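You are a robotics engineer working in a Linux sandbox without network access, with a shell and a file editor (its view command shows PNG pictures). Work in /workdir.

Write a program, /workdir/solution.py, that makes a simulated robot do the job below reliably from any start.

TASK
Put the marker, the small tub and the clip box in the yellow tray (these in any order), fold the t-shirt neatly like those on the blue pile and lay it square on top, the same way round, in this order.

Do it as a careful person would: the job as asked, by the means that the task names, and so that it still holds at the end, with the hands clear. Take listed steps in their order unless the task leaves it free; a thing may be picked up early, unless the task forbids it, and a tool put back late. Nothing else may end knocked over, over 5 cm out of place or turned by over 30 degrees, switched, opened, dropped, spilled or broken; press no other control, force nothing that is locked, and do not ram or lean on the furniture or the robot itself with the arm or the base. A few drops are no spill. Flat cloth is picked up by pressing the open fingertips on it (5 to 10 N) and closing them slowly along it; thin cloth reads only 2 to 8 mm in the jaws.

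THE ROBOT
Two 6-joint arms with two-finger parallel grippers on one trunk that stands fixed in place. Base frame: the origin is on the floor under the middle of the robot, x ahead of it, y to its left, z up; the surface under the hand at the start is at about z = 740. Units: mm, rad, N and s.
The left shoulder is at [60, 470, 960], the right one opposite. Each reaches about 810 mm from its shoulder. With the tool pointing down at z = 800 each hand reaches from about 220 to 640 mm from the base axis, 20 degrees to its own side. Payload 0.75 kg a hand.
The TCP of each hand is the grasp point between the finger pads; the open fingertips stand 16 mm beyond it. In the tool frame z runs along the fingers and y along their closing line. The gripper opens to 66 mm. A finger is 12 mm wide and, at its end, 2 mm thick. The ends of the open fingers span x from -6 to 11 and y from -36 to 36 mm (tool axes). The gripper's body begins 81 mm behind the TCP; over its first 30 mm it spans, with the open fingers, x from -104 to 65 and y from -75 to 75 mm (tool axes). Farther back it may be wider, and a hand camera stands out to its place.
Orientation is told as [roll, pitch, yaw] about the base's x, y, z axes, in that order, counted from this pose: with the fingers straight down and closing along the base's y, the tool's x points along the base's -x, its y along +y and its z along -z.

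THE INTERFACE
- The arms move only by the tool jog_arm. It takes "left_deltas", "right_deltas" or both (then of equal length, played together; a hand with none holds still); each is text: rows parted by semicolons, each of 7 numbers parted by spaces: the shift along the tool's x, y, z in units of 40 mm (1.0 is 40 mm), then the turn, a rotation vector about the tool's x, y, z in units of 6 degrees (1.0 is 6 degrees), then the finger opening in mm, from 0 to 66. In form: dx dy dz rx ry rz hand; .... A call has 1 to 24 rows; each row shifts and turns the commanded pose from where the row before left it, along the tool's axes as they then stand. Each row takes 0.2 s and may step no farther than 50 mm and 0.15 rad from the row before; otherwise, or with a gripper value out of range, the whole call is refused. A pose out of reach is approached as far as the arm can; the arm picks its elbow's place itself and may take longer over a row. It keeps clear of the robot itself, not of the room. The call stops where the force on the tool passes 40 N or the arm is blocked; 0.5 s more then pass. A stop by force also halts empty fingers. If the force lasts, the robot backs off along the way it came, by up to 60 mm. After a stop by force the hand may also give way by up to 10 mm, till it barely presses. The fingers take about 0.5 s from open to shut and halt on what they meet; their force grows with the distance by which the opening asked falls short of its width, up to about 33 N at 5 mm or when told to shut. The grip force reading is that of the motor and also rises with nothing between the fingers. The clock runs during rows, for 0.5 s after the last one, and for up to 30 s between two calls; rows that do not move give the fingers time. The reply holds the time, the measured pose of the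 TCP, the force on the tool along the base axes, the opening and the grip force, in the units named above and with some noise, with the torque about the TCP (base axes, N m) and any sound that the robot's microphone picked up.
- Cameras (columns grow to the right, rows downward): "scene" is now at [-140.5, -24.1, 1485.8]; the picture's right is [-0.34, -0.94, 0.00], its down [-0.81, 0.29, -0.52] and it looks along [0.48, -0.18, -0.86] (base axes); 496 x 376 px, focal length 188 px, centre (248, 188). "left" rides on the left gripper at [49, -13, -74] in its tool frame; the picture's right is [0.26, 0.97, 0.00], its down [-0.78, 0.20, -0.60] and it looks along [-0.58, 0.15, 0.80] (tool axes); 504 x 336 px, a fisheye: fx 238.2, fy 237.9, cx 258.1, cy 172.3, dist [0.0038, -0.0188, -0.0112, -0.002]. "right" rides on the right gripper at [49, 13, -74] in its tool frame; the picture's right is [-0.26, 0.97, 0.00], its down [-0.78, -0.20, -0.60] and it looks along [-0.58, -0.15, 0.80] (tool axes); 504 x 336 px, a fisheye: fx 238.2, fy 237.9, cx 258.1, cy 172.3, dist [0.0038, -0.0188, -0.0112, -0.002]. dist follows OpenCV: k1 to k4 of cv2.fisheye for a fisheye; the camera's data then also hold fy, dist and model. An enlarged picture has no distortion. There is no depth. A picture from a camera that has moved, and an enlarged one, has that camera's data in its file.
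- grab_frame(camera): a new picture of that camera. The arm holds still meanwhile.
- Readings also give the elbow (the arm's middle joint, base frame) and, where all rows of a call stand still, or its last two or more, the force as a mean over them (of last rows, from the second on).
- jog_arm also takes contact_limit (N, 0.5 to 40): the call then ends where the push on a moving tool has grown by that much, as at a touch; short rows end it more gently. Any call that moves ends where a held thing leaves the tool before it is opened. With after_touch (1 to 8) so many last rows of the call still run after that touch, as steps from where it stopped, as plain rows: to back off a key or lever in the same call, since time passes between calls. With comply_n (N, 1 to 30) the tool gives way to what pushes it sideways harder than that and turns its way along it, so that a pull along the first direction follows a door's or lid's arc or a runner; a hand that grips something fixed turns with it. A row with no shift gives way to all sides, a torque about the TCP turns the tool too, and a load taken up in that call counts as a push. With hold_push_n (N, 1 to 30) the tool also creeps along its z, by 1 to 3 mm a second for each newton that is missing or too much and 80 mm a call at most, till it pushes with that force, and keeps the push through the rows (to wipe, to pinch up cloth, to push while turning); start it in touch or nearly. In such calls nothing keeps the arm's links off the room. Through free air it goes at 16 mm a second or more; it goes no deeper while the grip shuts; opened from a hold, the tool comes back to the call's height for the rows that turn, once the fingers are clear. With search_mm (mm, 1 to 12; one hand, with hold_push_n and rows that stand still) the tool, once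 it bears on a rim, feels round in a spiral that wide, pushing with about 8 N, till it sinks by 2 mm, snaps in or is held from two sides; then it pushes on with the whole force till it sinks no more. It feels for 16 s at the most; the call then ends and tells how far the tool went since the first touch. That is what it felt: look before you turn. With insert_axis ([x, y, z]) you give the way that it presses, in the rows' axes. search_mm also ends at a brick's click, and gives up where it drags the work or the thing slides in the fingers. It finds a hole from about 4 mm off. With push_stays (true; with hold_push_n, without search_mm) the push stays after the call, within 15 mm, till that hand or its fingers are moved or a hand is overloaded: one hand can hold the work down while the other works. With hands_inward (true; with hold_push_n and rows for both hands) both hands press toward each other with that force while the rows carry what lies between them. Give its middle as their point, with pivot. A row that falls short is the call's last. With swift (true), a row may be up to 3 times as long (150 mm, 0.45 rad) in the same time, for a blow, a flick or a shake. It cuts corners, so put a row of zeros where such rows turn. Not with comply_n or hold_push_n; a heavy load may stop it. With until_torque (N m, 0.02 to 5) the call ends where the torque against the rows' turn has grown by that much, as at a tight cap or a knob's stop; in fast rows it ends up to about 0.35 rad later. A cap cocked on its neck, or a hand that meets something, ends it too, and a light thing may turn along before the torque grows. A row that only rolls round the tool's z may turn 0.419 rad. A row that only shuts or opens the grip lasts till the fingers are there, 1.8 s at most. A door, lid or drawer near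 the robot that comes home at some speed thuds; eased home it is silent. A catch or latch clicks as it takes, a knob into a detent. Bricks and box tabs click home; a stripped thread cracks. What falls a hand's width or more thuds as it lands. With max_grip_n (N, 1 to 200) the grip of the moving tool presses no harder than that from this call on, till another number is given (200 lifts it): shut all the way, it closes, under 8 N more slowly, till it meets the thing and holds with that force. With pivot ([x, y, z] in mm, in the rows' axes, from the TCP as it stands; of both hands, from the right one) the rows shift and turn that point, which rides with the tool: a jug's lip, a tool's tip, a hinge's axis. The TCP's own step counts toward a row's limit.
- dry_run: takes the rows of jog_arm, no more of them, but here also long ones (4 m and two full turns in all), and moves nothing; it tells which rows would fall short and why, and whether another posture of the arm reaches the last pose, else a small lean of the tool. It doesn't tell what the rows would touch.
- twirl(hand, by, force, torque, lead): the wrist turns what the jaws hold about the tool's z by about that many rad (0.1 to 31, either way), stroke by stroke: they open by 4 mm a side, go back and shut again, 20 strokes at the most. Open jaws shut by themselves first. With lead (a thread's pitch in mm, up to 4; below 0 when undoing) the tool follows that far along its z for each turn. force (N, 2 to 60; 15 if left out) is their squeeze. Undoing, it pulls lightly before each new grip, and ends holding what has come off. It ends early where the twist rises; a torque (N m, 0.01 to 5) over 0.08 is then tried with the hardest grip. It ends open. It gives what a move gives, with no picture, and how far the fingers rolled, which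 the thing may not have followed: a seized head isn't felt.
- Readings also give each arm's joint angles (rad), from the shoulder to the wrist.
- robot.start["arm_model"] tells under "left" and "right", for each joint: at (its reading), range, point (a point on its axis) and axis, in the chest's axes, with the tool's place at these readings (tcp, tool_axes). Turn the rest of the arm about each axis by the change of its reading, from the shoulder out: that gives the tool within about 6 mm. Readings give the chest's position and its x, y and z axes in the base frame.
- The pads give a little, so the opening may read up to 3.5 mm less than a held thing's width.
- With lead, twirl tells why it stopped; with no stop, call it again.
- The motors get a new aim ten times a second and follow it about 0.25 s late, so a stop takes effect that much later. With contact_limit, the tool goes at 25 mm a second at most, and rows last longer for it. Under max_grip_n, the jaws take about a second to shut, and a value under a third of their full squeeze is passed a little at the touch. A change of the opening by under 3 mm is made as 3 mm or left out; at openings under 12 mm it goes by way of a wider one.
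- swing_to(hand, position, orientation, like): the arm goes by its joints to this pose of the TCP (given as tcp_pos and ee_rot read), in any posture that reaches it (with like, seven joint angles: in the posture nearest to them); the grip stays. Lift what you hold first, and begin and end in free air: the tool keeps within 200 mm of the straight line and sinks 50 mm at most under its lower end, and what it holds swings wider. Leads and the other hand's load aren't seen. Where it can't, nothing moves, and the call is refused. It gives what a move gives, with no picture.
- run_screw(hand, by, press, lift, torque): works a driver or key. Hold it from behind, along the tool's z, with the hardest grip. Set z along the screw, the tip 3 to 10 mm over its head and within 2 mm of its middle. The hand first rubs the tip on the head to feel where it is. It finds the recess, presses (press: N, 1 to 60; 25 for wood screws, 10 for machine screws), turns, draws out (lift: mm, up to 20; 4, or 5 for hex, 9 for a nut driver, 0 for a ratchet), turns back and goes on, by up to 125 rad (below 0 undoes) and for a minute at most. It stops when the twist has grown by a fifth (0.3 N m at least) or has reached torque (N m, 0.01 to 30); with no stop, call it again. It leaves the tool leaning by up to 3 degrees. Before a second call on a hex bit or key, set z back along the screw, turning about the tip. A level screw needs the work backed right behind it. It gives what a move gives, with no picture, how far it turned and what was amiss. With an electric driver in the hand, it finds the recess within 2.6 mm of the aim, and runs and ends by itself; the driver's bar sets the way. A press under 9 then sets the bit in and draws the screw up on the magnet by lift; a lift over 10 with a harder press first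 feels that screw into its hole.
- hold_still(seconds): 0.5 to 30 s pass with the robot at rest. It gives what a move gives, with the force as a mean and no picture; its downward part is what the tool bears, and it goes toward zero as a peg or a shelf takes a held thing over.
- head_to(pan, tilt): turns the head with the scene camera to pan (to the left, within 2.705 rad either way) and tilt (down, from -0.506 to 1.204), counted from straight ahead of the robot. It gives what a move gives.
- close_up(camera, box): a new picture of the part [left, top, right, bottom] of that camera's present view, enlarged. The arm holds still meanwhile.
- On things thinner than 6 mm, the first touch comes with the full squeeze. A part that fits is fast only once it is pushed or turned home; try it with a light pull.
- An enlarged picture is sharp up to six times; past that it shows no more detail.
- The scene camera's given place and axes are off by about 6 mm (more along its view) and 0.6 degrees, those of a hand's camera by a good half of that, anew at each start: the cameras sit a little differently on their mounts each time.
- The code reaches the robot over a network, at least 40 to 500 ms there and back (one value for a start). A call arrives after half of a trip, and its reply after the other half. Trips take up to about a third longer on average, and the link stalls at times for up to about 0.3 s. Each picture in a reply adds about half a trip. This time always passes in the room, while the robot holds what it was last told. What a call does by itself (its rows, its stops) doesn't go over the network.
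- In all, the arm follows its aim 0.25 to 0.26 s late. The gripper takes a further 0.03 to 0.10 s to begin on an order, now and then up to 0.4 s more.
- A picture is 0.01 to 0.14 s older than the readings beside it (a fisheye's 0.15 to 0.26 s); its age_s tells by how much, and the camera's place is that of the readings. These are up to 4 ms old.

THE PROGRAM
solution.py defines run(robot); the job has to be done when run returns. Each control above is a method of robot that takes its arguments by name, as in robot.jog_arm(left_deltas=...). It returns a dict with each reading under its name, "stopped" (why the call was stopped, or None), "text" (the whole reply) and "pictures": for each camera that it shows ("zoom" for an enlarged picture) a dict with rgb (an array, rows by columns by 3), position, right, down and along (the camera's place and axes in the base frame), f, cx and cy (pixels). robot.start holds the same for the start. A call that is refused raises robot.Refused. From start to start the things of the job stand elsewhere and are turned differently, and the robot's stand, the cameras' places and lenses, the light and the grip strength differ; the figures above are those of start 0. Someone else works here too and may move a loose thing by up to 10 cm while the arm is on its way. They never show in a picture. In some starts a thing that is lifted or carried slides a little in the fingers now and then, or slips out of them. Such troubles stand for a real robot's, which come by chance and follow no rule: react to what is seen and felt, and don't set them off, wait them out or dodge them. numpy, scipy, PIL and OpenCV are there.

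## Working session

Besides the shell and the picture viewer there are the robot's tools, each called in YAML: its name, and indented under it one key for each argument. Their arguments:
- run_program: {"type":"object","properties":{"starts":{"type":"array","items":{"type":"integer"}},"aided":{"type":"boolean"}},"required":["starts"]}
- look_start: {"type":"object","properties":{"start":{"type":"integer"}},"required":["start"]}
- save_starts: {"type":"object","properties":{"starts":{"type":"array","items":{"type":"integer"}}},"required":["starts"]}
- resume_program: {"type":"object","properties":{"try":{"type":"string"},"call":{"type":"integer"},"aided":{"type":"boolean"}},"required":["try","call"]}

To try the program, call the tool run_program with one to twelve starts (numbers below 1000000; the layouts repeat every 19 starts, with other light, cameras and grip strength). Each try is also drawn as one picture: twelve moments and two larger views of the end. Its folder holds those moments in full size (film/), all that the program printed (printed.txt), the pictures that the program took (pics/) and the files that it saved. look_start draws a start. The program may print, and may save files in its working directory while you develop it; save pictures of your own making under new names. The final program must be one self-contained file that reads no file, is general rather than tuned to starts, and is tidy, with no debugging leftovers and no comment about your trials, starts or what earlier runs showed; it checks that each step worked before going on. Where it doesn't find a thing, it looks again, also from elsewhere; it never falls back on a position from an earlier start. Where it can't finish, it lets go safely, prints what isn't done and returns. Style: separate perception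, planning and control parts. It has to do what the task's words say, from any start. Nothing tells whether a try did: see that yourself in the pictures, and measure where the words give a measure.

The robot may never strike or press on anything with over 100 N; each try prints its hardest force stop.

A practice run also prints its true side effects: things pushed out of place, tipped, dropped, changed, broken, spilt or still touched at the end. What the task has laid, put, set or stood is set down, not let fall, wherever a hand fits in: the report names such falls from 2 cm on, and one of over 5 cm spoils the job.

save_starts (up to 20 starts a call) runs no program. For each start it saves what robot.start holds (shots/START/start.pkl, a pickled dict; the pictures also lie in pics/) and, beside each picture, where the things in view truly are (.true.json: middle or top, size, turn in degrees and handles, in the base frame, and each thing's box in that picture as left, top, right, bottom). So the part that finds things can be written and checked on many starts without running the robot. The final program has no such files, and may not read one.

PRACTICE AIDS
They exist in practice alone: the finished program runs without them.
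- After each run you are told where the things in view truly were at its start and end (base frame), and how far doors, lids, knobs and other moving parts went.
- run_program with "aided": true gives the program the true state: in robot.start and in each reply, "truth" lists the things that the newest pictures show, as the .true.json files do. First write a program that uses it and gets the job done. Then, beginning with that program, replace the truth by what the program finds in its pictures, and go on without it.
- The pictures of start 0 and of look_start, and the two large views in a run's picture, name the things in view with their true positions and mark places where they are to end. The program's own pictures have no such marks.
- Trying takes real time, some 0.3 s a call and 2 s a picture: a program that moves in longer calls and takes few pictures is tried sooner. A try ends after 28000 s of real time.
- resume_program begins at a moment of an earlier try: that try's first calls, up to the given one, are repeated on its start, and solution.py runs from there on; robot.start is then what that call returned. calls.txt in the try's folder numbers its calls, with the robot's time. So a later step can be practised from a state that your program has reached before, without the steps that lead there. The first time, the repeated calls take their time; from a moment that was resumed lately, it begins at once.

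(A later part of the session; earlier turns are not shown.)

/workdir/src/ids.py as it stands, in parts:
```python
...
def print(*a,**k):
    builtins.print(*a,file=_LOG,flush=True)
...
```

```bash
cd /workdir && cat p/a_base.py p/c_plan.py p/c1_things.py p/c2_shirt.py
```

```text
"""Puts three small things in a tray, folds a t-shirt and lays it on the pile.

Units are mm and degrees, in the base frame.  A hand's place is that of its fingertips.
"""
from contextlib import suppress
from dataclasses import dataclass, replace

import cv2
import numpy as np
from scipy import ndimage
from scipy.optimize import least_squares
from scipy.spatial.transform import Rotation
from scipy.stats import theilslopes

LEFT, RIGHT = HANDS = ('left', 'right')
SIDE = {LEFT: 1, RIGHT: -1}
TABLE = 740.0
TABLE_FRONT, TABLE_BACK, TABLE_LEFT, TABLE_RIGHT = 240.0, 930.0, 545.0, -1000.0

UPPER_ARM, FOREARM, WRIST_TO_TCP, TCP_TO_TIP = 305.9, 300.0, 200.0, 16.0
UPPER_ARM_BEND = 0.1974
SHOULDER = {hand: np.array([60.0, 470.0 * SIDE[hand], 960.0]) for hand in HANDS}
TOOL_DOWN = np.diag([-1.0, 1.0, -1.0])
OPEN = 66.0


class Failure(Exception):
    """A step did not work."""


class Mishap(Failure):
    """The shirt did not behave; beginning anew with it may help."""


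# ---------------------------------------------------------------- geometry

def vec(*values):
    return np.array(values, float)


def at(xy, height=0.0):
    """The point that lies height above the table at xy."""
    return vec(xy[0], xy[1], TABLE + height)


def norm(v):
    return np.linalg.norm(v, axis=-1)


def unit(v):
    return v / (norm(v) + 1e-9)


def limited(v, most):
    return v * min(1.0, most / (norm(v) + 1e-9))


def heading(v):
    return np.degrees(np.arctan2(v[1], v[0]))


def toward(angle):
    return vec(np.cos(np.radians(angle)), np.sin(np.radians(angle)))


def wrap(angle, period=360.0):
    return (angle + period / 2) % period - period / 2


def spin(rotvec):
    """The matrix of a rotation vector given in degrees."""
    return Rotation.from_rotvec(np.radians(rotvec)).as_matrix()


def spin_of(matrix):
    return np.degrees(Rotation.from_matrix(matrix).as_rotvec())


def main_axis(points):
    """The middle of the points, the heading along which they spread most, and their length that way."""
    middle = points.mean(0)
    way = np.linalg.eigh(np.cov(points.T))[1][:, 1]
    return middle, heading(way), np.ptp(points @ way)


class Frame:
    """Places on a flat thing: v runs against its heading (down a shirt, from the collar), u across it to the left."""

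    def __init__(self, origin, angle):
        self.origin, self.angle = np.asarray(origin, float), angle
        self.axes = np.array([toward(angle + 90), -toward(angle)])

    def place(self, uv):
        return self.origin + np.asarray(uv, float) @ self.axes

    def local(self, xy):
        return (np.asarray(xy, float)[..., :2] - self.origin) @ self.axes.T

    def moved(self, uv, turn=0.0):
        return Frame(self.place(uv), self.angle + turn)

    def near(self, other, distance, turn, period=360.0):
        return norm(self.origin - other.origin) < distance and abs(wrap(self.angle - other.angle, period)) < turn


def azimuth(hand, point):
    return heading(np.asarray(point)[:2] - SHOULDER[hand][:2])


def arm_angles(hand, wrist):
    """Distance of the wrist from the shoulder, the shoulder's angle and the forearm's direction."""
    offset = wrist - SHOULDER[hand]
    radius, distance = norm(offset[..., :2]), norm(offset)
    span = np.clip(distance, 20.0, UPPER_ARM + FOREARM - 0.1)
    slope = np.arctan2(radius, offset[..., 2])
    at_shoulder = np.arccos((UPPER_ARM ** 2 + span ** 2 - FOREARM ** 2) / (2 * UPPER_ARM * span))
    at_wrist = np.arccos((FOREARM ** 2 + span ** 2 - UPPER_ARM ** 2) / (2 * FOREARM * span))
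    level = np.sin(slope + at_wrist) / np.maximum(radius, 1.0)
    forearm = np.stack([offset[..., 0] * level, offset[..., 1] * level, np.cos(slope + at_wrist)], -1)
    return distance, slope - at_shoulder - UPPER_ARM_BEND, forearm


def joint_axes(hand, tcp, axes):
    """Direction and a point of each of the six joint axes, from the shoulder out."""
    wrist = tcp - WRIST_TO_TCP * axes[:, 2]
    forearm = arm_angles(hand, wrist)[2]
    across = vec(*toward(azimuth(hand, wrist) + 90), 0)
    return [(vec(0, 0, 1), SHOULDER[hand]), (across, SHOULDER[hand]), (across, wrist - FOREARM * forearm),
            (forearm, wrist), (unit(np.cross(forearm, axes[:, 2])), wrist), (axes[:, 2], wrist)]


def arm_error(joints, error):
    """The motion (matrix, shift) from the read to the true tool, for six joint offsets and a shift."""
    matrix, shift = np.eye(3), error[6:9].copy()
    for turn, (_, point) in zip(spin([axis * offset for (axis, _), offset in zip(joints, error)]), joints):
        shift += matrix @ (point - turn @ point)
        matrix = matrix @ turn
    return matrix, shift



# ---------------------------------------------------------------- planning: tool poses

WRIST_REACH, TRUNK_FRONT = 592.0, 200.0
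UPRIGHT = np.zeros(2)
LEANS = np.arange(-60.0, 130.0, 0.25)


def tool_axes(yaw, tilt):
    """tilt is the direction in which the fingers point away from straight down, as long as the angle."""
    return spin(vec(tilt[1], -tilt[0], 0)) @ spin(vec(0, 0, yaw)) @ TOOL_DOWN


def yaw_and_tilt(axes, near):
    """The reverse of tool_axes, with the yaw that is nearest to the given one."""
    fingers = axes[:, 2]
    tilt = unit(fingers[:2]) * heading((-fingers[2], norm(fingers[:2])))
    return near - spin_of(tool_axes(near, tilt).T @ axes)[2], tilt


def steepest_tilt(tip):
    """The most that a hand may lean without its body touching the table."""
    return 45 + 0.5 * max(tip[2] - TABLE - 20, 0)


def strain(hand, tip, tilts):
    """For each tilt, by how much the pose is beyond the arm, how straight the wrist is and how stretched the arm."""
    angles = np.radians(norm(tilts)) + 1e-9
    fingers = np.c_[np.radians(tilts) * (np.sin(angles) / angles)[:, None], -np.cos(angles)]
    distance, shoulder, forearm = arm_angles(hand, tip - (WRIST_TO_TCP + TCP_TO_TIP) * fingers)
    outward = toward(azimuth(hand, tip))
    bend = np.subtract(*(np.arctan2(v[:, :2] @ outward, -v[:, 2]) for v in (forearm, fingers)))
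    beyond = (np.maximum(distance - WRIST_REACH, 0) + 200 * np.maximum(shoulder - 1.17, 0)
              + 100 * np.maximum(bend - 2.0, 0) + 10 * np.maximum(norm(tilts) - steepest_tilt(tip), 0))
    return beyond, 20 * np.maximum(0.6 - bend, 0), 20 * np.maximum(shoulder - 1.07, 0)


def nearest_tilt(hand, tip, wanted, way):
    """The tilt that the arm allows, changed from the wanted one along way, and by how much even that is beyond it."""
    tilts = wanted + np.outer(LEANS, way)
    beyond, straight, stretched = strain(hand, tip, tilts)
    best = np.argmin(beyond + straight + stretched * max(1 - norm(wanted) / 15, 0) + 0.1 * abs(LEANS))
    return tilts[best], beyond[best]


def tool_pose(hand, tip, yaw, tilt=UPRIGHT):
    """Tool axes for the fingertips at tip, leaning outward as far as the reach needs it."""
    return tool_axes(yaw, nearest_tilt(hand, tip, tilt, toward(azimuth(hand, tip)))[0])


def level_tilt(hand, tip, yaw, lean=0.0):
    """A tilt about the closing line, which keeps both fingertips level, and by how much it is beyond the arm."""
    way = toward(yaw) * (1 if toward(yaw) @ toward(azimuth(hand, tip)) > 0 else -1)
    return nearest_tilt(hand, tip, lean * way, way)


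@dataclass(frozen=True)
class Hold:
    """Where and how a hand puts its fingertips on cloth."""
    xy: np.ndarray
    yaw: float
    tilt: np.ndarray
    opening: float

    def above(self, height):
        return at(self.xy, height), self.yaw, self.tilt


def level_hold(hand, places, yaw, opening, lean=0.0, most_turn=60):
    """The hold with level fingertips at the first of the places that is within reach and clear of the trunk.
    Its yaw and outward lean are as near to the wanted ones as can be."""
    for xy in places:
        tip = at(xy + 8 * toward(azimuth(hand, xy)))
        for turn in sorted(range(-most_turn, most_turn + 1, 5), key=abs):
            if level_tilt(hand, tip, yaw + turn, lean)[1] < 0.5:
                hold = Hold(xy, yaw + turn, level_tilt(hand, at(xy), yaw + turn, lean)[0], opening)
                if (at(xy) - (WRIST_TO_TCP + TCP_TO_TIP) * tool_axes(hold.yaw, hold.tilt)[:, 2])[0] > TRUNK_FRONT:
                    return hold
    raise Mishap('a place on the cloth is out of reach')


def overreach(hand, tip, poses):
    """For each of several tool axes, by how much it is beyond the arm's reach and joints, or too flat for the table."""
    def angle(a, b):
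        return np.degrees(np.arccos(np.clip(np.sum(a * b, -1) / (norm(a) * norm(b) + 1e-9), -1, 1)))

    fingers = poses[:, :, 2]
    wrist = tip - (WRIST_TO_TCP + TCP_TO_TIP) * fingers
    distance, shoulder, forearm = arm_angles(hand, wrist)
    hinge, bend = np.cross(forearm, fingers), angle(forearm, fingers)
    excesses = (distance - WRIST_REACH, 200 * (shoulder - 1.15), angle(hinge, np.cross((0, 0, 1), wrist - SHOULDER[hand])) - 95,
                18 - bend, bend - 118, angle(hinge, poses[:, :, 1]) - 160, angle(fingers, vec(0, 0, -1)) - steepest_tilt(tip))
    return np.maximum(excesses, 0).sum(0)


def steady_path(hand, hold, ridge, tips, turns):
    """Way points through the tips for a hand that holds one end of a ridge of cloth, which is turned about the vertical.
    Where the arm needs it the hand rolls about the ridge; it pitches as little as it can, as that kinks the cloth."""
    roll, pitch = (grid.ravel() for grid in np.meshgrid(np.arange(-100.0, 101, 5), np.arange(-60.0, 61, 5)))
    stands = spin(np.outer(roll, ridge)) @ spin(np.outer(pitch, np.cross(ridge, (0, 0, 1)))) @ tool_axes(hold.yaw, hold.tilt)
    change = 2 * (np.subtract.outer(roll, roll) ** 2 + np.subtract.outer(pitch, pitch) ** 2)
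    awkward = 0.1 * roll ** 2 + np.where(pitch > 0, 0.3, 1.0) * pitch ** 2
    total, sources = change[np.argmin(awkward)], []
    for tip, turn in zip(tips, turns):
        ways = total + change
        sources.append(ways.argmin(1))
        total = ways.min(1) + awkward + 300 * overreach(hand, tip, spin(vec(0, 0, turn)) @ stands)
    path, best = [], np.argmin(total)
    for tip, turn, source in zip(tips[::-1], turns[::-1], sources[::-1]):
        path.append((tip, *yaw_and_tilt(spin(vec(0, 0, turn)) @ stands[best], hold.yaw + turn)))
        best = source[best]
    return path[::-1]


# ---------------------------------------------------------------- planning: the tray and the small things

@dataclass(frozen=True)
class Item:
    """How a small thing is taken: its width, the fingertips' height, the jaws' opening, the turns from its length
    and the shifts along it that a grasp may have, and its place (u, v) in the tray."""
    kind: Kind
    width: float
    height: float
    opening: float
    turns: tuple
    shifts: tuple
    slot: tuple
    rolls: bool = False


ITEMS = (Item(TUB, 49, 16, 66, tuple(range(-90, 90, 10)), (0,), (55, 25)),
         Item(BOX, 44, 6, 64, (0, -8, 8), (0, -12, 12), (-45, 22)),
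         Item(MARKER, 17, 4, 42, (0, -10, 10, -20, 20, -30, 30), (0, -15, 15, -30, 30, -45, 45), (0, -40), rolls=True))
TRAY_FLOOR = 4.0
TRAY_HANDLE = (108, -6)
TRAY_ASIDE = Frame((770, 472), 90)


@dataclass(frozen=True)
class Grasp:
    """shift is the grasp's distance from the thing's middle along the yaw; lean is (ahead, to the left)."""
    xy: np.ndarray
    yaw: float
    shift: float
    lean: np.ndarray

    def above(self, height):
        return at(self.xy, height), self.yaw, self.lean[0] * toward(self.yaw) + self.lean[1] * toward(self.yaw + 90)


def plan_grasp(item, frame, others):
    """The grasp of the left hand that is within reach, leans least and keeps clear of the others (kind, frame)."""
    leans = np.stack(np.meshgrid(np.arange(-45.0, 46), np.arange(-40.0, 41)), -1).reshape(-1, 2)
    outward, best = azimuth(LEFT, frame.origin), (np.inf, None)
    for turn in item.turns:
        yaw = outward + wrap(frame.angle - 90 + turn - outward, 180)
        axes = np.array([toward(yaw), toward(yaw + 90)])
        for shift in item.shifts:
            xy = frame.place((shift, 0))
            fingers = xy + np.outer([-1, 1], axes[1]) * (item.opening / 2 + 4)
            crowding = sum(np.maximum(12 - kind.distance(other, fingers), 0).sum() for kind, other in others)
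            beyond, straight, stretched = strain(LEFT, at(xy, item.height), leans @ axes)
            costs = (3 * beyond + straight + stretched + abs(leans) @ (0.05, 0.15 if item.rolls else 0.4) + 2 * crowding
                     + 0.1 * abs(shift) + (0.01 * abs(yaw - outward) if item.kind is TUB else 0.2 * abs(turn)))
            k = np.argmin(costs)
            if costs[k] < best[0] and beyond[k] < 25:
                best = costs[k], Grasp(xy, yaw, np.copysign(shift, (xy - frame.origin) @ axes[0]), leans[k])
    if best[1] is None:
        raise Failure(f'the {item.kind.name} is out of reach')
    return best[1]


def plan_set_down(item, grasp, tray):
    """The hand's pose that sets the thing level in its place in the tray."""
    slot = tray.place(item.slot)
    if item.kind is TUB:
        yaw = grasp.yaw + azimuth(LEFT, slot) - azimuth(LEFT, grasp.xy)
    else:
        yaw = grasp.yaw + wrap(tray.angle - 90 - grasp.yaw, 180)
    return Grasp(slot + grasp.shift * toward(yaw), yaw, grasp.shift, grasp.lean * (1, not item.rolls))


def lies_in(tray, kind, frame):
    ends = frame.place(np.outer([-1, 1], ((kind.size[0] - kind.size[1]) / 2, 0)))
    return TRAY.distance(tray, ends).max() < 4 - kind.size[1] / 2


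# ---------------------------------------------------------------- planning: the shirt and the pile
#
# The shirt is shaken out by a sleeve and a corner of its hem.  Lifted by a line across its middle and drawn over
# the table's edge, it comes to lie with its lower half underneath.  Lifted once more, by a line along one side,
# it is laid on the pile to and fro, which puts both sides and sleeves underneath.  Both hands are needed for
# that, so the pile is drawn between them and pushed back afterwards.

HEAP_TIPS = {LEFT: dict(direction=134, opening=48, margin=11), RIGHT: dict(direction=188, opening=56, margin=11)}
SMOOTHING_LINES, SMOOTH = (-152.0, 138.0), 18.0
CROSS_HOLDS = {LEFT: vec(-172, 372), RIGHT: vec(198, 363)}
SIDE_LINES = {LEFT: 143.0, RIGHT: 131.0}
HEM_MARGIN, FOLD_MARGIN = 32.0, 30.0
PILE_BETWEEN, PILE_GYRATION = Frame((438, -188), -21), 148.0
LIFT, DRAWING_HEIGHT = 55.0, 326.0


def carrying(holds, *legs, stretch=1.0):
    """For each leg, the way points of the hands that hold a ridge of cloth.  A leg is a list of stations: the place of
    the middle between the holds, how far the cloth has been turned, the height, and how much higher the left hand is."""
    middle = np.mean([hold.xy for hold in holds.values()], 0)
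    stations, ends = [vec(*middle, 0, LIFT, 0)], [0]
    for leg in legs:
        for xy, *rest in leg:
            way = vec(*xy, *rest, 0)[:5] - stations[-1]
            count = int(np.ceil((norm(way[[0, 1, 3]]) + 2.5 * abs(way[2])) / 60))
            stations += list(stations[-1] + np.outer(np.arange(1, count + 1) / count, way))
        ends.append(len(stations) - 1)
    paths = {}
    for hand, hold in holds.items():
        offset = vec(*(hold.xy - middle), 0)
        tips = [at((x, y), height + SIDE[hand] * rise / 2) + spin(vec(0, 0, turn)) @ offset * stretch
                for x, y, turn, height, rise in stations[1:]]
        paths[hand] = steady_path(hand, hold, unit(offset), tips, [station[2] for station in stations[1:]])
    return [{hand: path[first:last] for hand, path in paths.items()} for first, last in zip(ends, ends[1:])]


def plan_shaking_holds(cloth):
    """The two tips of the heap."""
    tips = {hand: cloth.outermost_hold(**tip) for hand, tip in HEAP_TIPS.items()}
    return {hand: level_hold(hand, [xy], yaw - 180, HEAP_TIPS[hand]['opening']) for hand, (xy, yaw) in tips.items()}


def plan_shaking(holds):
    """Lifts the shirt clear of the table, lowers it behind the table's front edge and draws it over that."""
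    def spread(*stations):
        return {hand: [(at((x, y + SIDE[hand] * 258), height), 0, UPRIGHT) for x, y, height in stations] for hand in HANDS}

    lift = spread((480, -80, 680))
    lift[LEFT].insert(0, (at(holds[LEFT].xy + (10, 45), 210), holds[LEFT].yaw))
    lift[RIGHT].insert(0, (at(holds[RIGHT].xy + (15, 0), 210), 0))
    lower = spread((300, 70, 560), (205, 70, 540), (215, 70, 260), (300, 70, 100))
    draw = {LEFT: [(at((712, 326), 100), 0), (at((727, 326), 35), 0)],
            RIGHT: [(at((662, -187), 70), 0), (at((686, -187), 20), 0)]}
    return lift, lower, draw


def open_hold(hand, shirt, u, v, opening):
    """A hold on the open shirt, moved toward its middle until it is within reach and well clear of the table's edge."""
    places = shirt.place([(u - np.copysign(inward, u), v) for inward in range(0, 120, 4)])
    return level_hold(hand, places[places[:, 0] > TABLE_FRONT + 32], shirt.angle - 90, opening, most_turn=15)


def plan_smoothing(shirt, hem, u):
    """Along the line at u, the left hand keeps the shoulder in place while the right one draws the hem to its full length."""
    starts = {LEFT: open_hold(LEFT, shirt, u, 114, 50), RIGHT: open_hold(RIGHT, shirt, u, hem(u) - 55, 50)}
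    return starts, {**starts, RIGHT: replace(starts[RIGHT], xy=starts[RIGHT].xy + (SHIRT_LENGTH - hem(u)) * shirt.axes[1])}


def plan_cross_holds(shirt):
    """Where the open shirt is taken across its middle."""
    return {hand: open_hold(hand, shirt, u, v, 56) for hand, (u, v) in CROSS_HOLDS.items()}


def plan_cross_fold(shirt, holds):
    """Turns the hanging shirt to face the robot, lowers it behind the table's front edge and draws it over that."""
    span = holds[LEFT].xy - holds[RIGHT].xy
    turn, y = 88.5 - heading(span), min(248 - shirt.local(holds[RIGHT].xy)[0], 72) + norm(span) / 2
    return carrying(holds, [(holds[RIGHT].xy + span / 2 + (15, 0), 0, 200), ((440, 100), turn - 55, 440), ((330, y), turn - 5, 450),
                            ((240, y), turn, 440)],
                    [((x, y), turn, height) for x, height in ((215, 400), (215, 270), (300, 140), (510, 80), (568, 28))])


def plan_side_holds(shirt, fold):
    """Where the side of the cross-folded shirt is taken: near the fold, and just within the hidden hem.
    The right hand leans like the left one, to make room for it."""
    length = fold(SIDE_LINES[LEFT])
    level = max(np.clip(2 * length - SHIRT_LENGTH + HEM_MARGIN, 102, 140), 292 - shirt.place((SIDE_LINES[RIGHT], 0))[0])
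    places = {hand: shirt.place([(SIDE_LINES[hand], v)]) for hand, v in ((LEFT, length - FOLD_MARGIN), (RIGHT, level))}
    left = level_hold(LEFT, places[LEFT], shirt.angle - 360, 56)
    lean = np.clip(norm(left.tilt) - 3, 18, 27)
    return {LEFT: left, RIGHT: level_hold(RIGHT, places[RIGHT], shirt.angle - 172, 64, lean)}


def plan_laying(shirt, fold, holds, pile, skew=0.0):
    """Shows the hanging shirt to the camera, turns it the pile's way round, draws its lower end onto the pile and lays
    the rest back over that.  skew is how much farther up the cloth the left hand holds it than the right one.
    What the left arm lacks of reach for the drawing is made up for by height."""
    span, middle = holds[LEFT].xy - holds[RIGHT].xy, np.mean([hold.xy for hold in holds.values()], 0)
    level, turn = shirt.local(middle)[1] - fold(0) / 2 - 14, (pile.angle - shirt.angle) % 360
    farthest = at(pile.place((-165, level + norm(span) / 2)), PILE_HEIGHT + DRAWING_HEIGHT)
    short = np.clip(1.5 * (norm(farthest - SHOULDER[LEFT]) - 802), 0, 50)

    def over_pile(u, height, lead=0.0, rise=0.0):
        return pile.place((u, level)), turn - np.degrees(lead / norm(span)), PILE_HEIGHT + height, rise

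    return carrying(
        holds, [(middle + (0, 30), 10, 250), ((430, 100), 48, 430), ((380, 40), 95, 445), ((387, 30), 110, 455)],
        [((400, 10), 135, 470, skew), over_pile(110, 470, 0, skew)],
        [over_pile(-50, DRAWING_HEIGHT + 20 + short, 0, skew), over_pile(short - 175, DRAWING_HEIGHT + short, 20, skew)],
        [over_pile(short / 2 - 153, 270, 14, skew), over_pile(-115, 225, 0.2 * skew, skew)],
        [over_pile(-45, 165, 0.5 * skew, 0.8 * skew), over_pile(30, 105, 0.7 * skew, 0.5 * skew)],
        [over_pile(90, 55, 0.7 * skew, 7 + 0.2 * skew), over_pile(120, 27, 0.7 * skew + 3, 11)], stretch=1.02)


def plan_drawing(pile, goal, grips):
    """Where the hands press on the pile's top, at the grips (u, v), and where they take it."""
    starts, ends = {}, {}
    for hand, grip in grips.items():
        xy = pile.place(grip)
        yaw = azimuth(hand, xy) if len(grips) > 1 else 20
        starts[hand] = Hold(xy, yaw, level_tilt(hand, at(xy, PILE_HEIGHT), yaw)[0], 20 if len(grips) > 1 else OPEN)
        ends[hand] = replace(starts[hand], xy=goal.place(grip), yaw=yaw + goal.angle - pile.angle)
    return starts, ends


def pushed(pile, length, turn, count=6):
    """The places that the pile takes when it is pushed along an arc, square to its left side."""
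    frames = [pile]
    for _ in range(count):
        frames.append(frames[-1].moved((0, 0), turn / count / 2).moved((-length / count, 0), turn / count / 2))
    return frames


def plan_push(pile, home, longest):
    """The first of the strokes that take the pile home: the way of the fingertips on its left side, and where it ends.
    The pile is steered by where along that side they push; the end near the robot is within better reach."""
    def misfit(values):
        length, rates, end = values[0], values[1:], pile
        for rate in rates:
            end = pushed(end, length, rate * length)[-1]
        return np.r_[(end.origin - home.origin) / 6, (end.angle - home.angle) / 6, rates / np.where(rates > 0, 0.2, 0.1)]

    distance = norm(home.origin - pile.origin)
    count = int(distance / 200) + 1
    length, rate = least_squares(misfit, vec(distance / count + 10, *np.zeros(count)), x_scale=vec(50, *np.full(count, 0.1)),
                                 bounds=([10] + [-0.2] * count, [np.inf] + [0.3] * count)).x[:2]
    frames = pushed(pile, min(length, longest), rate * min(length, longest))
    return [frame.moved((PILE_HALF, PILE_GYRATION ** 2 * np.radians(rate))) for frame in frames], frames[-1]
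```

```bash
cd /workdir && cat p/d_ctl.py p/b2_cloth.py p/b1_things.py
```

```text
# ---------------------------------------------------------------- control: the body

NO_TRIM = np.zeros(3), np.eye(3)


class Arm:
    """What one hand aims at, and the command that was last sent for it."""

    def __init__(self, hand):
        self.hand = hand
        self.tip, self.axes, self.yaw, self.tilt = None, None, 0.0, UPRIGHT
        self.opening = OPEN
        self.sent = None
        self.trim = NO_TRIM


class Body:
    """Moves the hands to true places and takes pictures with true cameras."""

    ROW_TIME = 0.2
    HEAD = (-0.15, 0.85)

    def __init__(self, robot):
        self.robot, self.state = robot, robot.start
        self.calibration = Calibration()
        self.arms = {hand: Arm(hand) for hand in HANDS}
        self.scene = None
        for hand in HANDS:
            self.adopt(hand)

    # readings

    def reading(self, hand):
        axes = Rotation.from_euler('xyz', self.state[hand + '_ee_rot']).as_matrix() @ TOOL_DOWN
        return vec(*self.state[hand + '_tcp_pos']), axes

    def pose(self, hand):
        """The true fingertips and tool axes."""
        tcp, axes = self.reading(hand)
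        matrix, shift = self.calibration.tool_error(hand, tcp, axes)
        return matrix @ (tcp + TCP_TO_TIP * axes[:, 2]) + shift, matrix @ axes

    def tip(self, hand):
        return self.pose(hand)[0]

    def width(self, hand):
        return self.state[hand + '_gripper_width']

    # pictures

    def look(self, centre, radius):
        """An enlarged scene picture of the table round centre."""
        if self.scene is None:
            self.state = self.robot.head_to(pan=self.HEAD[0], tilt=self.HEAD[1])
            self.scene = Camera(self.robot.grab_frame(camera='scene')['pictures']['scene'])
        point = centre if len(centre) == 3 else at(centre)
        size = vec(*self.scene.rgb.shape[1::-1])
        half = np.minimum(self.scene.focal[0] * radius / self.scene.local(point)[2] * size / size[0], size / 2)
        middle = np.clip(self.scene.project(point), half, size - half)
        reply = self.robot.close_up(camera='scene', box=[int(v) for v in (*(middle - half), *(middle + half))])
        return Camera(reply['pictures']['zoom']).remounted(self.calibration.scene)

    def survey(self):
        return [self.look((560, y), 380) for y in (300, -100, -480, -780)]

    def look_from(self, hand):
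        camera = Camera(self.robot.grab_frame(camera=hand)['pictures'][hand]).remounted(self.calibration.mount[hand])
        return camera.carried(*self.calibration.tool_error(hand, *self.reading(hand)))

    # motion

    def command(self, hand, tip, axes):
        """The pose to send, so that the soft arm comes to rest with its fingertips at tip."""
        tcp = tip - TCP_TO_TIP * axes[:, 2]
        matrix, shift = self.calibration.tool_error(hand, tcp, axes)
        sag = 0.02 * max(norm(tcp[:2] - SHOULDER[hand][:2]) - 280, 0)
        trim = self.arms[hand].trim
        return matrix.T @ (tcp - shift) + vec(0, 0, sag) + trim[0], trim[1] @ matrix.T @ axes

    def adopt(self, hand, turned=True):
        """Takes the place where the hand has got to as its aim and its command."""
        arm = self.arms[hand]
        tcp, axes = self.reading(hand)
        arm.tip, true_axes = self.pose(hand)
        arm.sent = (tcp, axes if turned else arm.sent[1])
        arm.trim = (np.zeros(3), np.eye(3) if turned else arm.trim[1])
        if turned:
            arm.axes, (arm.yaw, arm.tilt) = true_axes, yaw_and_tilt(true_axes, arm.yaw)

    def send(self, rows, **options):
        """rows: for each hand a list of (tcp, axes, opening).  Tells whether all of them ran."""
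        for first in range(0, len(next(iter(rows.values()))), 24):
            texts, turning = {}, {}
            for hand, track in rows.items():
                arm, lines = self.arms[hand], []
                turning[hand] = norm(spin_of(arm.sent[1].T @ track[first:first + 24][-1][1])) > 2
                for tcp, axes, opening in track[first:first + 24]:
                    step = arm.sent[1].T @ (tcp - arm.sent[0]) / 40, spin_of(arm.sent[1].T @ axes) / 6
                    lines.append(' '.join(f'{v:.5f}' for v in (*step[0], *step[1], opening)))
                    arm.sent, arm.opening = (tcp, axes), opening
                texts[hand + '_deltas'] = ';'.join(lines)
            self.state = self.robot.jog_arm(**texts, **options)
            if self.state['stopped']:
                for hand in rows:
                    self.adopt(hand, turning[hand] or 'measured' in self.state['stopped'])
                return False
            short = [hand for hand in rows if f'{hand} hand out of reach' in self.state['text']]
            if 'hold_push_n' not in options and not self.resync(short):
                for hand in rows:
                    self.adopt(hand)
                return False
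        return True

    def move(self, paths, speed=240.0, opening=None, exact=False, **options):
        """paths: for each hand equally many way points (tip, yaw, tilt); yaw and tilt may be left out.
        Unless they are exact, the hands lean as the reach needs it."""
        swift = speed > 245 and not options
        longest, widest = (145.0, 25.0) if swift else (48.0, 8.3)
        rows = {hand: [] for hand in paths}
        for points in zip(*paths.values()):
            last = {hand: rows[hand][-1] if rows[hand] else self.arms[hand].sent for hand in paths}
            legs = {hand: self.leg(hand, last[hand], exact, *point) for hand, point in zip(paths, points)}
            count = int(np.ceil(max(leg[0] for leg in legs.values()) / (speed * self.ROW_TIME) + 1e-6))
            while True:
                tracks = {hand: [leg[1](k / count) for k in range(1, count + 1)] for hand, leg in legs.items()}
                excess = 0.0
                for hand, track in tracks.items():
                    poses = [last[hand]] + track
                    for a, b in zip(poses, poses[1:]):
                        excess = max(excess, norm(b[0] - a[0]) / longest, norm(spin_of(a[1].T @ b[1])) / widest)
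                if excess <= 1:
                    break
                if count > 200:
                    raise Failure('no smooth path for the hands')
                count = int(np.ceil(count * excess))
            for hand, track in tracks.items():
                rows[hand] += [(*pose, self.arms[hand].opening if opening is None else opening) for pose in track]
        return self.send(rows, **(dict(swift=True) if swift else options))

    def travel(self, paths, speed, **options):
        """Moves through free air.  Hands that are stopped go on once more, slowly, from the nearest way point."""
        if self.move(paths, speed, **options):
            return True
        nearest = np.argmin(sum(norm(np.array([point[0] for point in path]) - self.tip(hand)) for hand, path in paths.items()))
        return self.move({hand: path[nearest:] for hand, path in paths.items()}, 140, **options)

    def leg(self, hand, last, exact, tip, yaw=None, tilt=None):
        """Makes the way point the hand's aim; gives the way's length and the command along it."""
        arm = self.arms[hand]
        start = vec(*arm.tip, arm.yaw, *arm.tilt)
        end = vec(*tip, arm.yaw if yaw is None else yaw, *(arm.tilt if tilt is None else tilt))

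        def pose(aim):
            return aim[:3], tool_axes(aim[3], aim[4:]) if exact else tool_pose(hand, aim[:3], aim[3], aim[4:])

        def along(part):
            tcp, axes = self.command(hand, *pose(start + (end - start) * part))
            return tcp + leftover[0] * (1 - part), spin(leftover[1] * (1 - part)) @ axes

        first = self.command(hand, *pose(start))
        leftover = last[0] - first[0], spin_of(last[1] @ first[1].T)
        (arm.tip, arm.axes), arm.yaw, arm.tilt = pose(end), end[3], end[4:]
        return norm(end[:3] - start[:3]), along

    def shift(self, hands, by, **options):
        return self.move({hand: [(self.arms[hand].tip + by,)] for hand in hands}, **options)

    def settle(self, hands, within=3.0, tries=2):
        """Trims the commands until the hands stand where they aim."""
        for _ in range(tries):
            off = []
            for hand in hands:
                arm = self.arms[hand]
                tip, axes = self.pose(hand)
                turn = spin_of(arm.axes @ axes.T)
                if norm(arm.tip - tip) > within or norm(turn) > 0.5 * within:
                    arm.trim = (limited(arm.trim[0] + arm.tip - tip, 30),
                                spin(limited(spin_of(spin(turn) @ arm.trim[1]), 4)))
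                    off.append(hand)
            if not off:
                return
            self.shift(off, np.zeros(3))

    def resync(self, hands, posture=None):
        """Sends the pose anew as a whole, since pressing or falling short leaves the robot's own command unknown.
        Tells whether the robot took it."""
        taken = True
        for hand in hands:
            tcp, axes = self.arms[hand].sent
            orientation = Rotation.from_matrix(axes @ TOOL_DOWN).as_euler('xyz')
            try:
                self.state = self.robot.swing_to(hand=hand, position=tcp.tolist(), orientation=orientation.tolist(),
                                                 like=posture or self.state[hand + '_joint angles'])
            except self.robot.Refused:
                self.adopt(hand)
                taken = False
        return taken

    def swing(self, hand, tip, yaw):
        """Goes by the joints, into the posture with the elbow up and the forearm unrolled."""
        arm = self.arms[hand]
        arm.tip, arm.yaw, arm.tilt, arm.trim = tip, yaw, UPRIGHT, NO_TRIM
        arm.axes = tool_pose(hand, tip, yaw)
        arm.sent = self.command(hand, tip, arm.axes)
        self.resync([hand], [float(-SIDE[hand] * np.radians(azimuth(hand, tip))), 0.0, 0.0, 1.4, 0.0, 1.6, 0.0])

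    def fingers(self, hands, opening=None, rows=2, **options):
        """Rows that stand still, while the fingers go to the opening or keep theirs."""
        done = self.send({hand: [(*self.arms[hand].sent, self.arms[hand].opening if opening is None else opening)] * rows
                          for hand in hands}, **options)
        if done and 'hold_push_n' in options:
            for hand in hands:
                self.adopt(hand, turned=False)
        return done

    def approach(self, holds, height):
        """Goes quickly to that height over the holds, with their openings."""
        for hand, hold in holds.items():
            self.arms[hand].opening = hold.opening
        self.travel({hand: [hold.above(height)] for hand, hold in holds.items()}, 450)

    def above(self, holds, height, **options):
        return self.move({hand: [hold.above(height)] for hand, hold in holds.items()}, **options)

    def down(self, hands):
        """Straight down, in the tools' axes."""
        return unit(sum(self.arms[hand].axes.T @ vec(0, 0, -1) for hand in hands)).tolist()

    def drag(self, starts, ends, height, push):
        """Presses the fingertips on what lies at that height at the starts, and draws it to the ends."""
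        hands = list(starts)
        self.approach(starts, height + 130)
        self.above(starts, height + 26)
        self.settle(hands)
        self.above(starts, height - 1, speed=100)
        self.fingers(hands, rows=4, hold_push_n=push, insert_axis=self.down(hands))
        if all(abs(self.tip(hand)[2] - TABLE - height) < 14 for hand in hands):
            self.move({hand: [(at(hold.xy, self.arms[hand].tip[2] - TABLE), hold.yaw)] for hand, hold in ends.items()},
                      speed=120, hold_push_n=push, insert_axis=self.down(hands))
        for hand in hands:
            self.adopt(hand, turned=False)
        self.shift(hands, vec(0, 0, 120))
        self.resync(hands)

    # hands out of the way, calibration

    def park(self, aside=(), hands=HANDS):
        """Takes the hands out of the camera's way; those named go beside the trunk."""
        rests = {hand: (vec(130, 720 * SIDE[hand], 1070), 50 * SIDE[hand]) if hand in aside
                 else (vec(340, 480 * SIDE[hand], 980), 0) for hand in hands}
        away = {hand: [(*rest, UPRIGHT)] for hand, rest in rests.items() if norm(self.tip(hand) - rest[0]) > 40}
        for hand in away:
            self.arms[hand].trim = NO_TRIM
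        if away:
            self.travel(away, 500)
        for hand in away:
            if norm(self.tip(hand) - rests[hand][0]) > 60:
                self.swing(hand, *rests[hand])

    def calibrate(self):
        """Looks at the table with all three cameras; the stands are (x, y, z, yaw, lean) of the left hand."""
        stands = [(350, 400, 985, 0, 0), (550, 300, 985, 50, 0), (550, 300, 985, -70, 0), (570, 170, 985, -35, 25),
                  (330, 150, 985, -30, 0), (450, 300, 940, 0, -20), (650, 400, 965, 0, 20)]
        for hand in HANDS:
            self.swing(hand, vec(130, 720 * SIDE[hand], 1070), 50 * SIDE[hand])
        views, shots = self.survey(), []
        for lower in (0, 40):
            for x, y, z, yaw, lean in stands:
                tips = {hand: vec(x, y * SIDE[hand], z - lower) for hand in HANDS}
                self.move({hand: [(tip, yaw * SIDE[hand], lean * toward(azimuth(hand, tip)))] for hand, tip in tips.items()}, speed=400)
                self.fingers(HANDS, OPEN)
                shots += [(hand, *self.reading(hand), self.look_from(hand)) for hand in HANDS]
            if self.calibration.solve(views, shots):
                return self.park()
        raise Failure('the cameras do not agree on where the table is')


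# ---------------------------------------------------------------- perception: cloth

SHIRT_LENGTH = 679.0
PRINT_LENGTH, PRINT_PLACE, PRINT_SLANT = 143.0, vec(-3.5, 189), 1.6
PILE_HALF, PILE_LENGTH, PILE_HEIGHT = 143.0, 372.0, 39.0
TABLE_MAP = Map((170, TABLE_BACK), (TABLE_RIGHT, TABLE_LEFT + 25), 1.25)


def read_print(grid, ink, red, blue):
    """The shirt's frame if the ink is its chest print: a white word with a line of orange letters below it."""
    warmth = red / blue
    white = np.median(warmth[ink & (blue >= np.percentile(blue[ink], 75))])
    word = grid.xy[ink & (red > 0.6 * np.percentile(red[ink], 90)) & (warmth < 1.12 * white)]
    if len(word) * grid.step ** 2 < 800:
        return None
    middle, along, length = main_axis(word)
    letters = Frame(middle, along + 90).local(grid.xy[ink & (warmth >= np.percentile(warmth[ink], 88))])
    angle = wrap(along + 90 + PRINT_SLANT + 180 * (np.median(letters[:, 1]) < 0))
    return Frame(middle, angle).moved(-PRINT_PLACE) if abs(length - PRINT_LENGTH) < 45 else None


def find_prints(grid, rgb):
    """The frames, with their origin between the collar's tips, of all shirts whose chest print is in view."""
    red, _, blue = channels(rgb) + 5
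    frames = []
    for cloth in blobs(is_blue(rgb), 20000 / grid.step ** 2):
        ink = (ndimage.binary_erosion(ndimage.binary_fill_holes(cloth), iterations=6)
               & (red / blue > np.median((red / blue)[cloth]) + 0.2) & (red > 1.5 * np.median(red[cloth])))
        patches = blobs(cv2.dilate(ink.astype(np.uint8), np.ones((int(24 / grid.step),) * 2)), 5000 / grid.step ** 2)
        frames += [read_print(grid, ink & patch, red, blue) for patch in patches]
    return [frame for frame in frames if frame]


class Cloth:
    """The outline of the largest piece of blue cloth in a view from above."""

    def __init__(self, grid, rgb, ignore=False):
        self.grid = grid
        parts = blobs(is_blue(rgb) & ~np.asarray(ignore), 10000 / grid.step ** 2)
        if not parts:
            raise Failure('the t-shirt is not to be seen')
        self.mask = ndimage.binary_fill_holes(parts[0])
        self.depth = grid.step * (ndimage.distance_transform_edt(self.mask) - ndimage.distance_transform_edt(~self.mask)
                                  - self.mask + 0.5)

    def inside(self, xy):
        """How far inside the outline the points lie."""
        return self.grid.read(self.depth, np.atleast_2d(xy))

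    def end(self, frame, starts, way):
        """For each start (u, v), how far the cloth goes on from there in the direction way of the frame."""
        steps = np.arange(0.0, 600.0)
        return np.array([steps[np.argmax(self.inside(frame.place(start + np.outer(steps, way))) < 0)] for start in starts])

    def lower_edge(self, shirt):
        """The straight line that gives v along the cloth's lower edge for each u of the shirt's frame."""
        across = np.arange(-140.0, 141.0, 20.0)
        return np.poly1d(theilslopes(200 + self.end(shirt, [(u, 200) for u in across], (0, 1)), across, method='joint')[:2])

    def outermost_hold(self, direction, opening, margin):
        """The place farthest out in the direction where both open fingertips stand that far within the cloth, and the yaw."""
        places = self.grid.xy[(self.depth > 9) & (self.depth < 60) & (self.grid.xy[..., 0] > TABLE_FRONT + 35)]
        best = (-np.inf,)
        for yaw in direction + np.arange(-90.0, 90.0, 5.0):
            spread = opening / 2 * toward(yaw + 90)
            depth = np.minimum(self.inside(places + spread), self.inside(places - spread))
            merit = places @ toward(direction) + 2 * np.minimum(depth, margin)
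            best = max(best, (merit.max(), *places[np.argmax(merit)], yaw))
        return vec(*best[1:3]), best[3]


def hanging_skew(camera, left, right):
    """How much higher than the right hand the left one has to be for the edge of the cloth beside it to hang plumb."""
    outward, depths, steps = unit((left - right) * (1, 1, 0)), np.arange(60.0, 301.0, 10.0), np.arange(110.0, -70.0, -1.0)
    blue = camera.read(is_blue(camera.rgb), left + steps[:, None] * outward - depths[:, None, None] * vec(0, 0, 1)) > 0.5
    found = blue.any(1) & ~blue[:, 0]
    if found.mean() < 0.6:
        return 0.0
    slope = theilslopes(steps[blue.argmax(1)][found], depths[found])[0]
    return np.clip(left[2] - right[2] - slope * norm(left - right), -30, 35)


# ---------------------------------------------------------------- perception: the tray and the small things

@dataclass(frozen=True)
class Kind:
    """A thing known by the hue of its coloured part: a block with round corners, longest along u."""
    name: str
    hues: tuple
    size: tuple
    corner: float
    heights: tuple

    def coloured(self, rgb):
        hue, saturation, value = channels(cv2.cvtColor(rgb.astype(np.float32), cv2.COLOR_RGB2HSV))
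        return ((hue - self.hues[0]) % 360 < self.hues[1] - self.hues[0]) & (saturation > 0.62) & (value > 30)

    def distance(self, frame, xy):
        """How far the points lie outside the thing."""
        beyond = abs(frame.local(xy)) - vec(*self.size) / 2 + self.corner
        return norm(np.maximum(beyond, 0)) + np.minimum(beyond.max(-1), 0) - self.corner

    def extent(self, frame, eye, level):
        """How far the thing, seen from eye against the level, extends in each of the compass directions."""
        own = abs(COMPASS @ frame.axes.T) @ (vec(*self.size) / 2 - self.corner) + self.corner
        scales = (eye[2] - level) / (eye[2] - TABLE - vec(*self.heights))
        return COMPASS @ eye[:2] + np.outer(scales, COMPASS @ (frame.origin - eye[:2]) + own).max(0)


COMPASS = toward(np.arange(0.0, 360.0, 10.0)).T
TRAY = Kind('tray', (33, 58), (220, 150), 10, (2, 30))
TUB = Kind('small tub', (100, 165), (50, 50), 25, (36, 47))
BOX = Kind('clip box', (9, 31), (70, 45), 1, (1, 28))
MARKER = Kind('marker', (-15, 8), (118, 14), 3, (3, 16))


def locate(kind, camera):
    """The frame of the thing in this picture, or None."""
    grid, level = Map((TABLE_FRONT - 30, TABLE_BACK), (-350, TABLE_LEFT + 50), 1.0), TABLE + np.mean(kind.heights)
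    layers, covered = grid.sample(camera, np.dstack([kind.coloured(camera.rgb), is_dark(camera.rgb)]).astype(np.float32), level)
    hidden = cv2.dilate((~covered | (layers[..., 1] > 0.5)).astype(np.uint8), np.ones((7, 7)))
    mask = cv2.morphologyEx((covered & (layers[..., 0] > 0.5)).astype(np.uint8), cv2.MORPH_OPEN, np.ones((3, 3)))
    best, least = None, 5.0
    for blob in blobs(cv2.morphologyEx(mask, cv2.MORPH_CLOSE, np.ones((9, 9))), 0.25 * np.prod(kind.size))[:3]:
        points = outline(grid, blob)
        outermost = points[np.argmax(points @ COMPASS.T, 0)]
        extent, cut_off = np.sum(outermost * COMPASS, 1) + 0.5, grid.read(hidden, outermost) > 0.5

        def misfit(values):
            x, y, angle, swell = values
            excess = kind.extent(Frame((x, y), angle), camera.position, level) + swell - extent
            return np.r_[np.where(cut_off & (excess > 0), 0.03 * excess, excess), swell, swell]

        middle, long_way, _ = main_axis(grid.xy[blob])
        fit = least_squares(misfit, vec(*middle, long_way + 90, 0), loss='cauchy', f_scale=2.5)
        error = np.percentile(abs(fit.fun), 70) + 0.5 * abs(fit.x[3])
        if error < least and cut_off.mean() < 0.6:
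            best, least = Frame(fit.x[:2], wrap(fit.x[2], 180)), error
    return best


def wall_offset(camera, wall):
    """How far beyond the frame's origin, along u, the camera above it sees the outside of the tray's rim."""
    steps = np.arange(30.0, -30.0, -1.0)
    places = wall.place(np.stack(np.meshgrid(steps, (16, 24, 32)), -1))
    yellow = camera.read(TRAY.coloured(camera.rgb), np.insert(places, 2, TABLE + TRAY.heights[1], -1)).mean(0) > 0.5
    return steps[np.argmax(yellow)] if yellow.any() and not yellow[0] else 0.0
```

```bash
cd /workdir && python3 -c "
import cv2,numpy as np
d='runs/031_start67/'
a=cv2.imread(d+'m05_top.png');b=cv2.imread(d+'m07_top.png');c=cv2.imread(d+'m09_top.png')
f=cv2.imread(d+'film/09_158s.png'); print(a.shape,f.shape)
f=cv2.resize(f,None,fx=a.shape[1]/f.shape[1],fy=a.shape[1]/f.shape[1],interpolation=cv2.INTER_CUBIC)[:a.shape[0]]
f=np.pad(f,((0,a.shape[0]-f.shape[0]),(0,0),(0,0)))
cv2.imwrite('tmp/a.png',np.vstack([np.hstack([a,b]),np.hstack([c,f])]))"; ls runs/031_start67/pics | tail -30; cat meas.py
```

```text
(514, 800, 3) (400, 640, 3)
154_zoom.json
154_zoom.png
174_zoom.json
174_zoom.png
175_zoom.json
175_zoom.png
176_zoom.json
176_zoom.png
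177_zoom.json
177_zoom.png
206_zoom.json
206_zoom.png
207_zoom.json
207_zoom.png
209_zoom.json
209_zoom.png
210_zoom.json
210_zoom.png
211_zoom.json
211_zoom.png
212_zoom.json
212_zoom.png
216_left.json
216_left.png
228_zoom.json
228_zoom.png
229_zoom.json
229_zoom.png
230_zoom.json
230_zoom.png
import sys,glob,pickle,cv2,re,numpy as np
from viz import sheet
g={'__name__':'builtins'}
for f in 'a_base b_see b1_things b2_cloth'.split(): exec(open(f'p/{f}.py').read(),g)
globals().update(g)
def cam(f):
    d=pickle.load(open(f,'rb')); c=object.__new__(Camera); c.__dict__.update(d['cam']); return c,d['truth']
def framed(c,fr,z,U=(230,-230),V=(-70,440),s=1.):
    uv=np.stack(np.meshgrid(np.arange(U[0],U[1],-s),np.arange(V[0],V[1],s)),-1)
    xy=fr.place(uv); px=c.project(np.dstack([xy,np.full(xy.shape[:2],z)])).astype(np.float32)-.5
    return cv2.remap(c.rgb,px,None,cv2.INTER_CUBIC)[:,:,::-1].copy()
def box(im,U=(230,-230),V=(-70,440),s=1.):
    o=im.copy()
    for d,col in ((0,(0,255,0)),(25,(0,0,255)),(-25,(0,0,255))):
        cv2.rectangle(o,(int((U[0]-143-d)/s),int((-d-V[0])/s)),(int((U[0]+143+d)/s),int((372+d-V[0])/s)),col,1)
    return cv2.addWeighted(o,.6,im,.4,0)
from viz import load
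def zooms(d):
    cal=pickle.load(open(glob.glob(d+'/m01_cal.pkl')[0],'rb'))
    ts=[float(l.split()[1]) for l in open(d+'/calls.txt') if 'close_up' in l]
    fs=sorted(glob.glob(d+'/pics/*zoom.png'))
    assert len(ts)==len(fs),(len(ts),len(fs))
    return [(t,(lambda f=f:Camera(load(f)).remounted(cal[0]))) for t,f in zip(ts,fs)]
```

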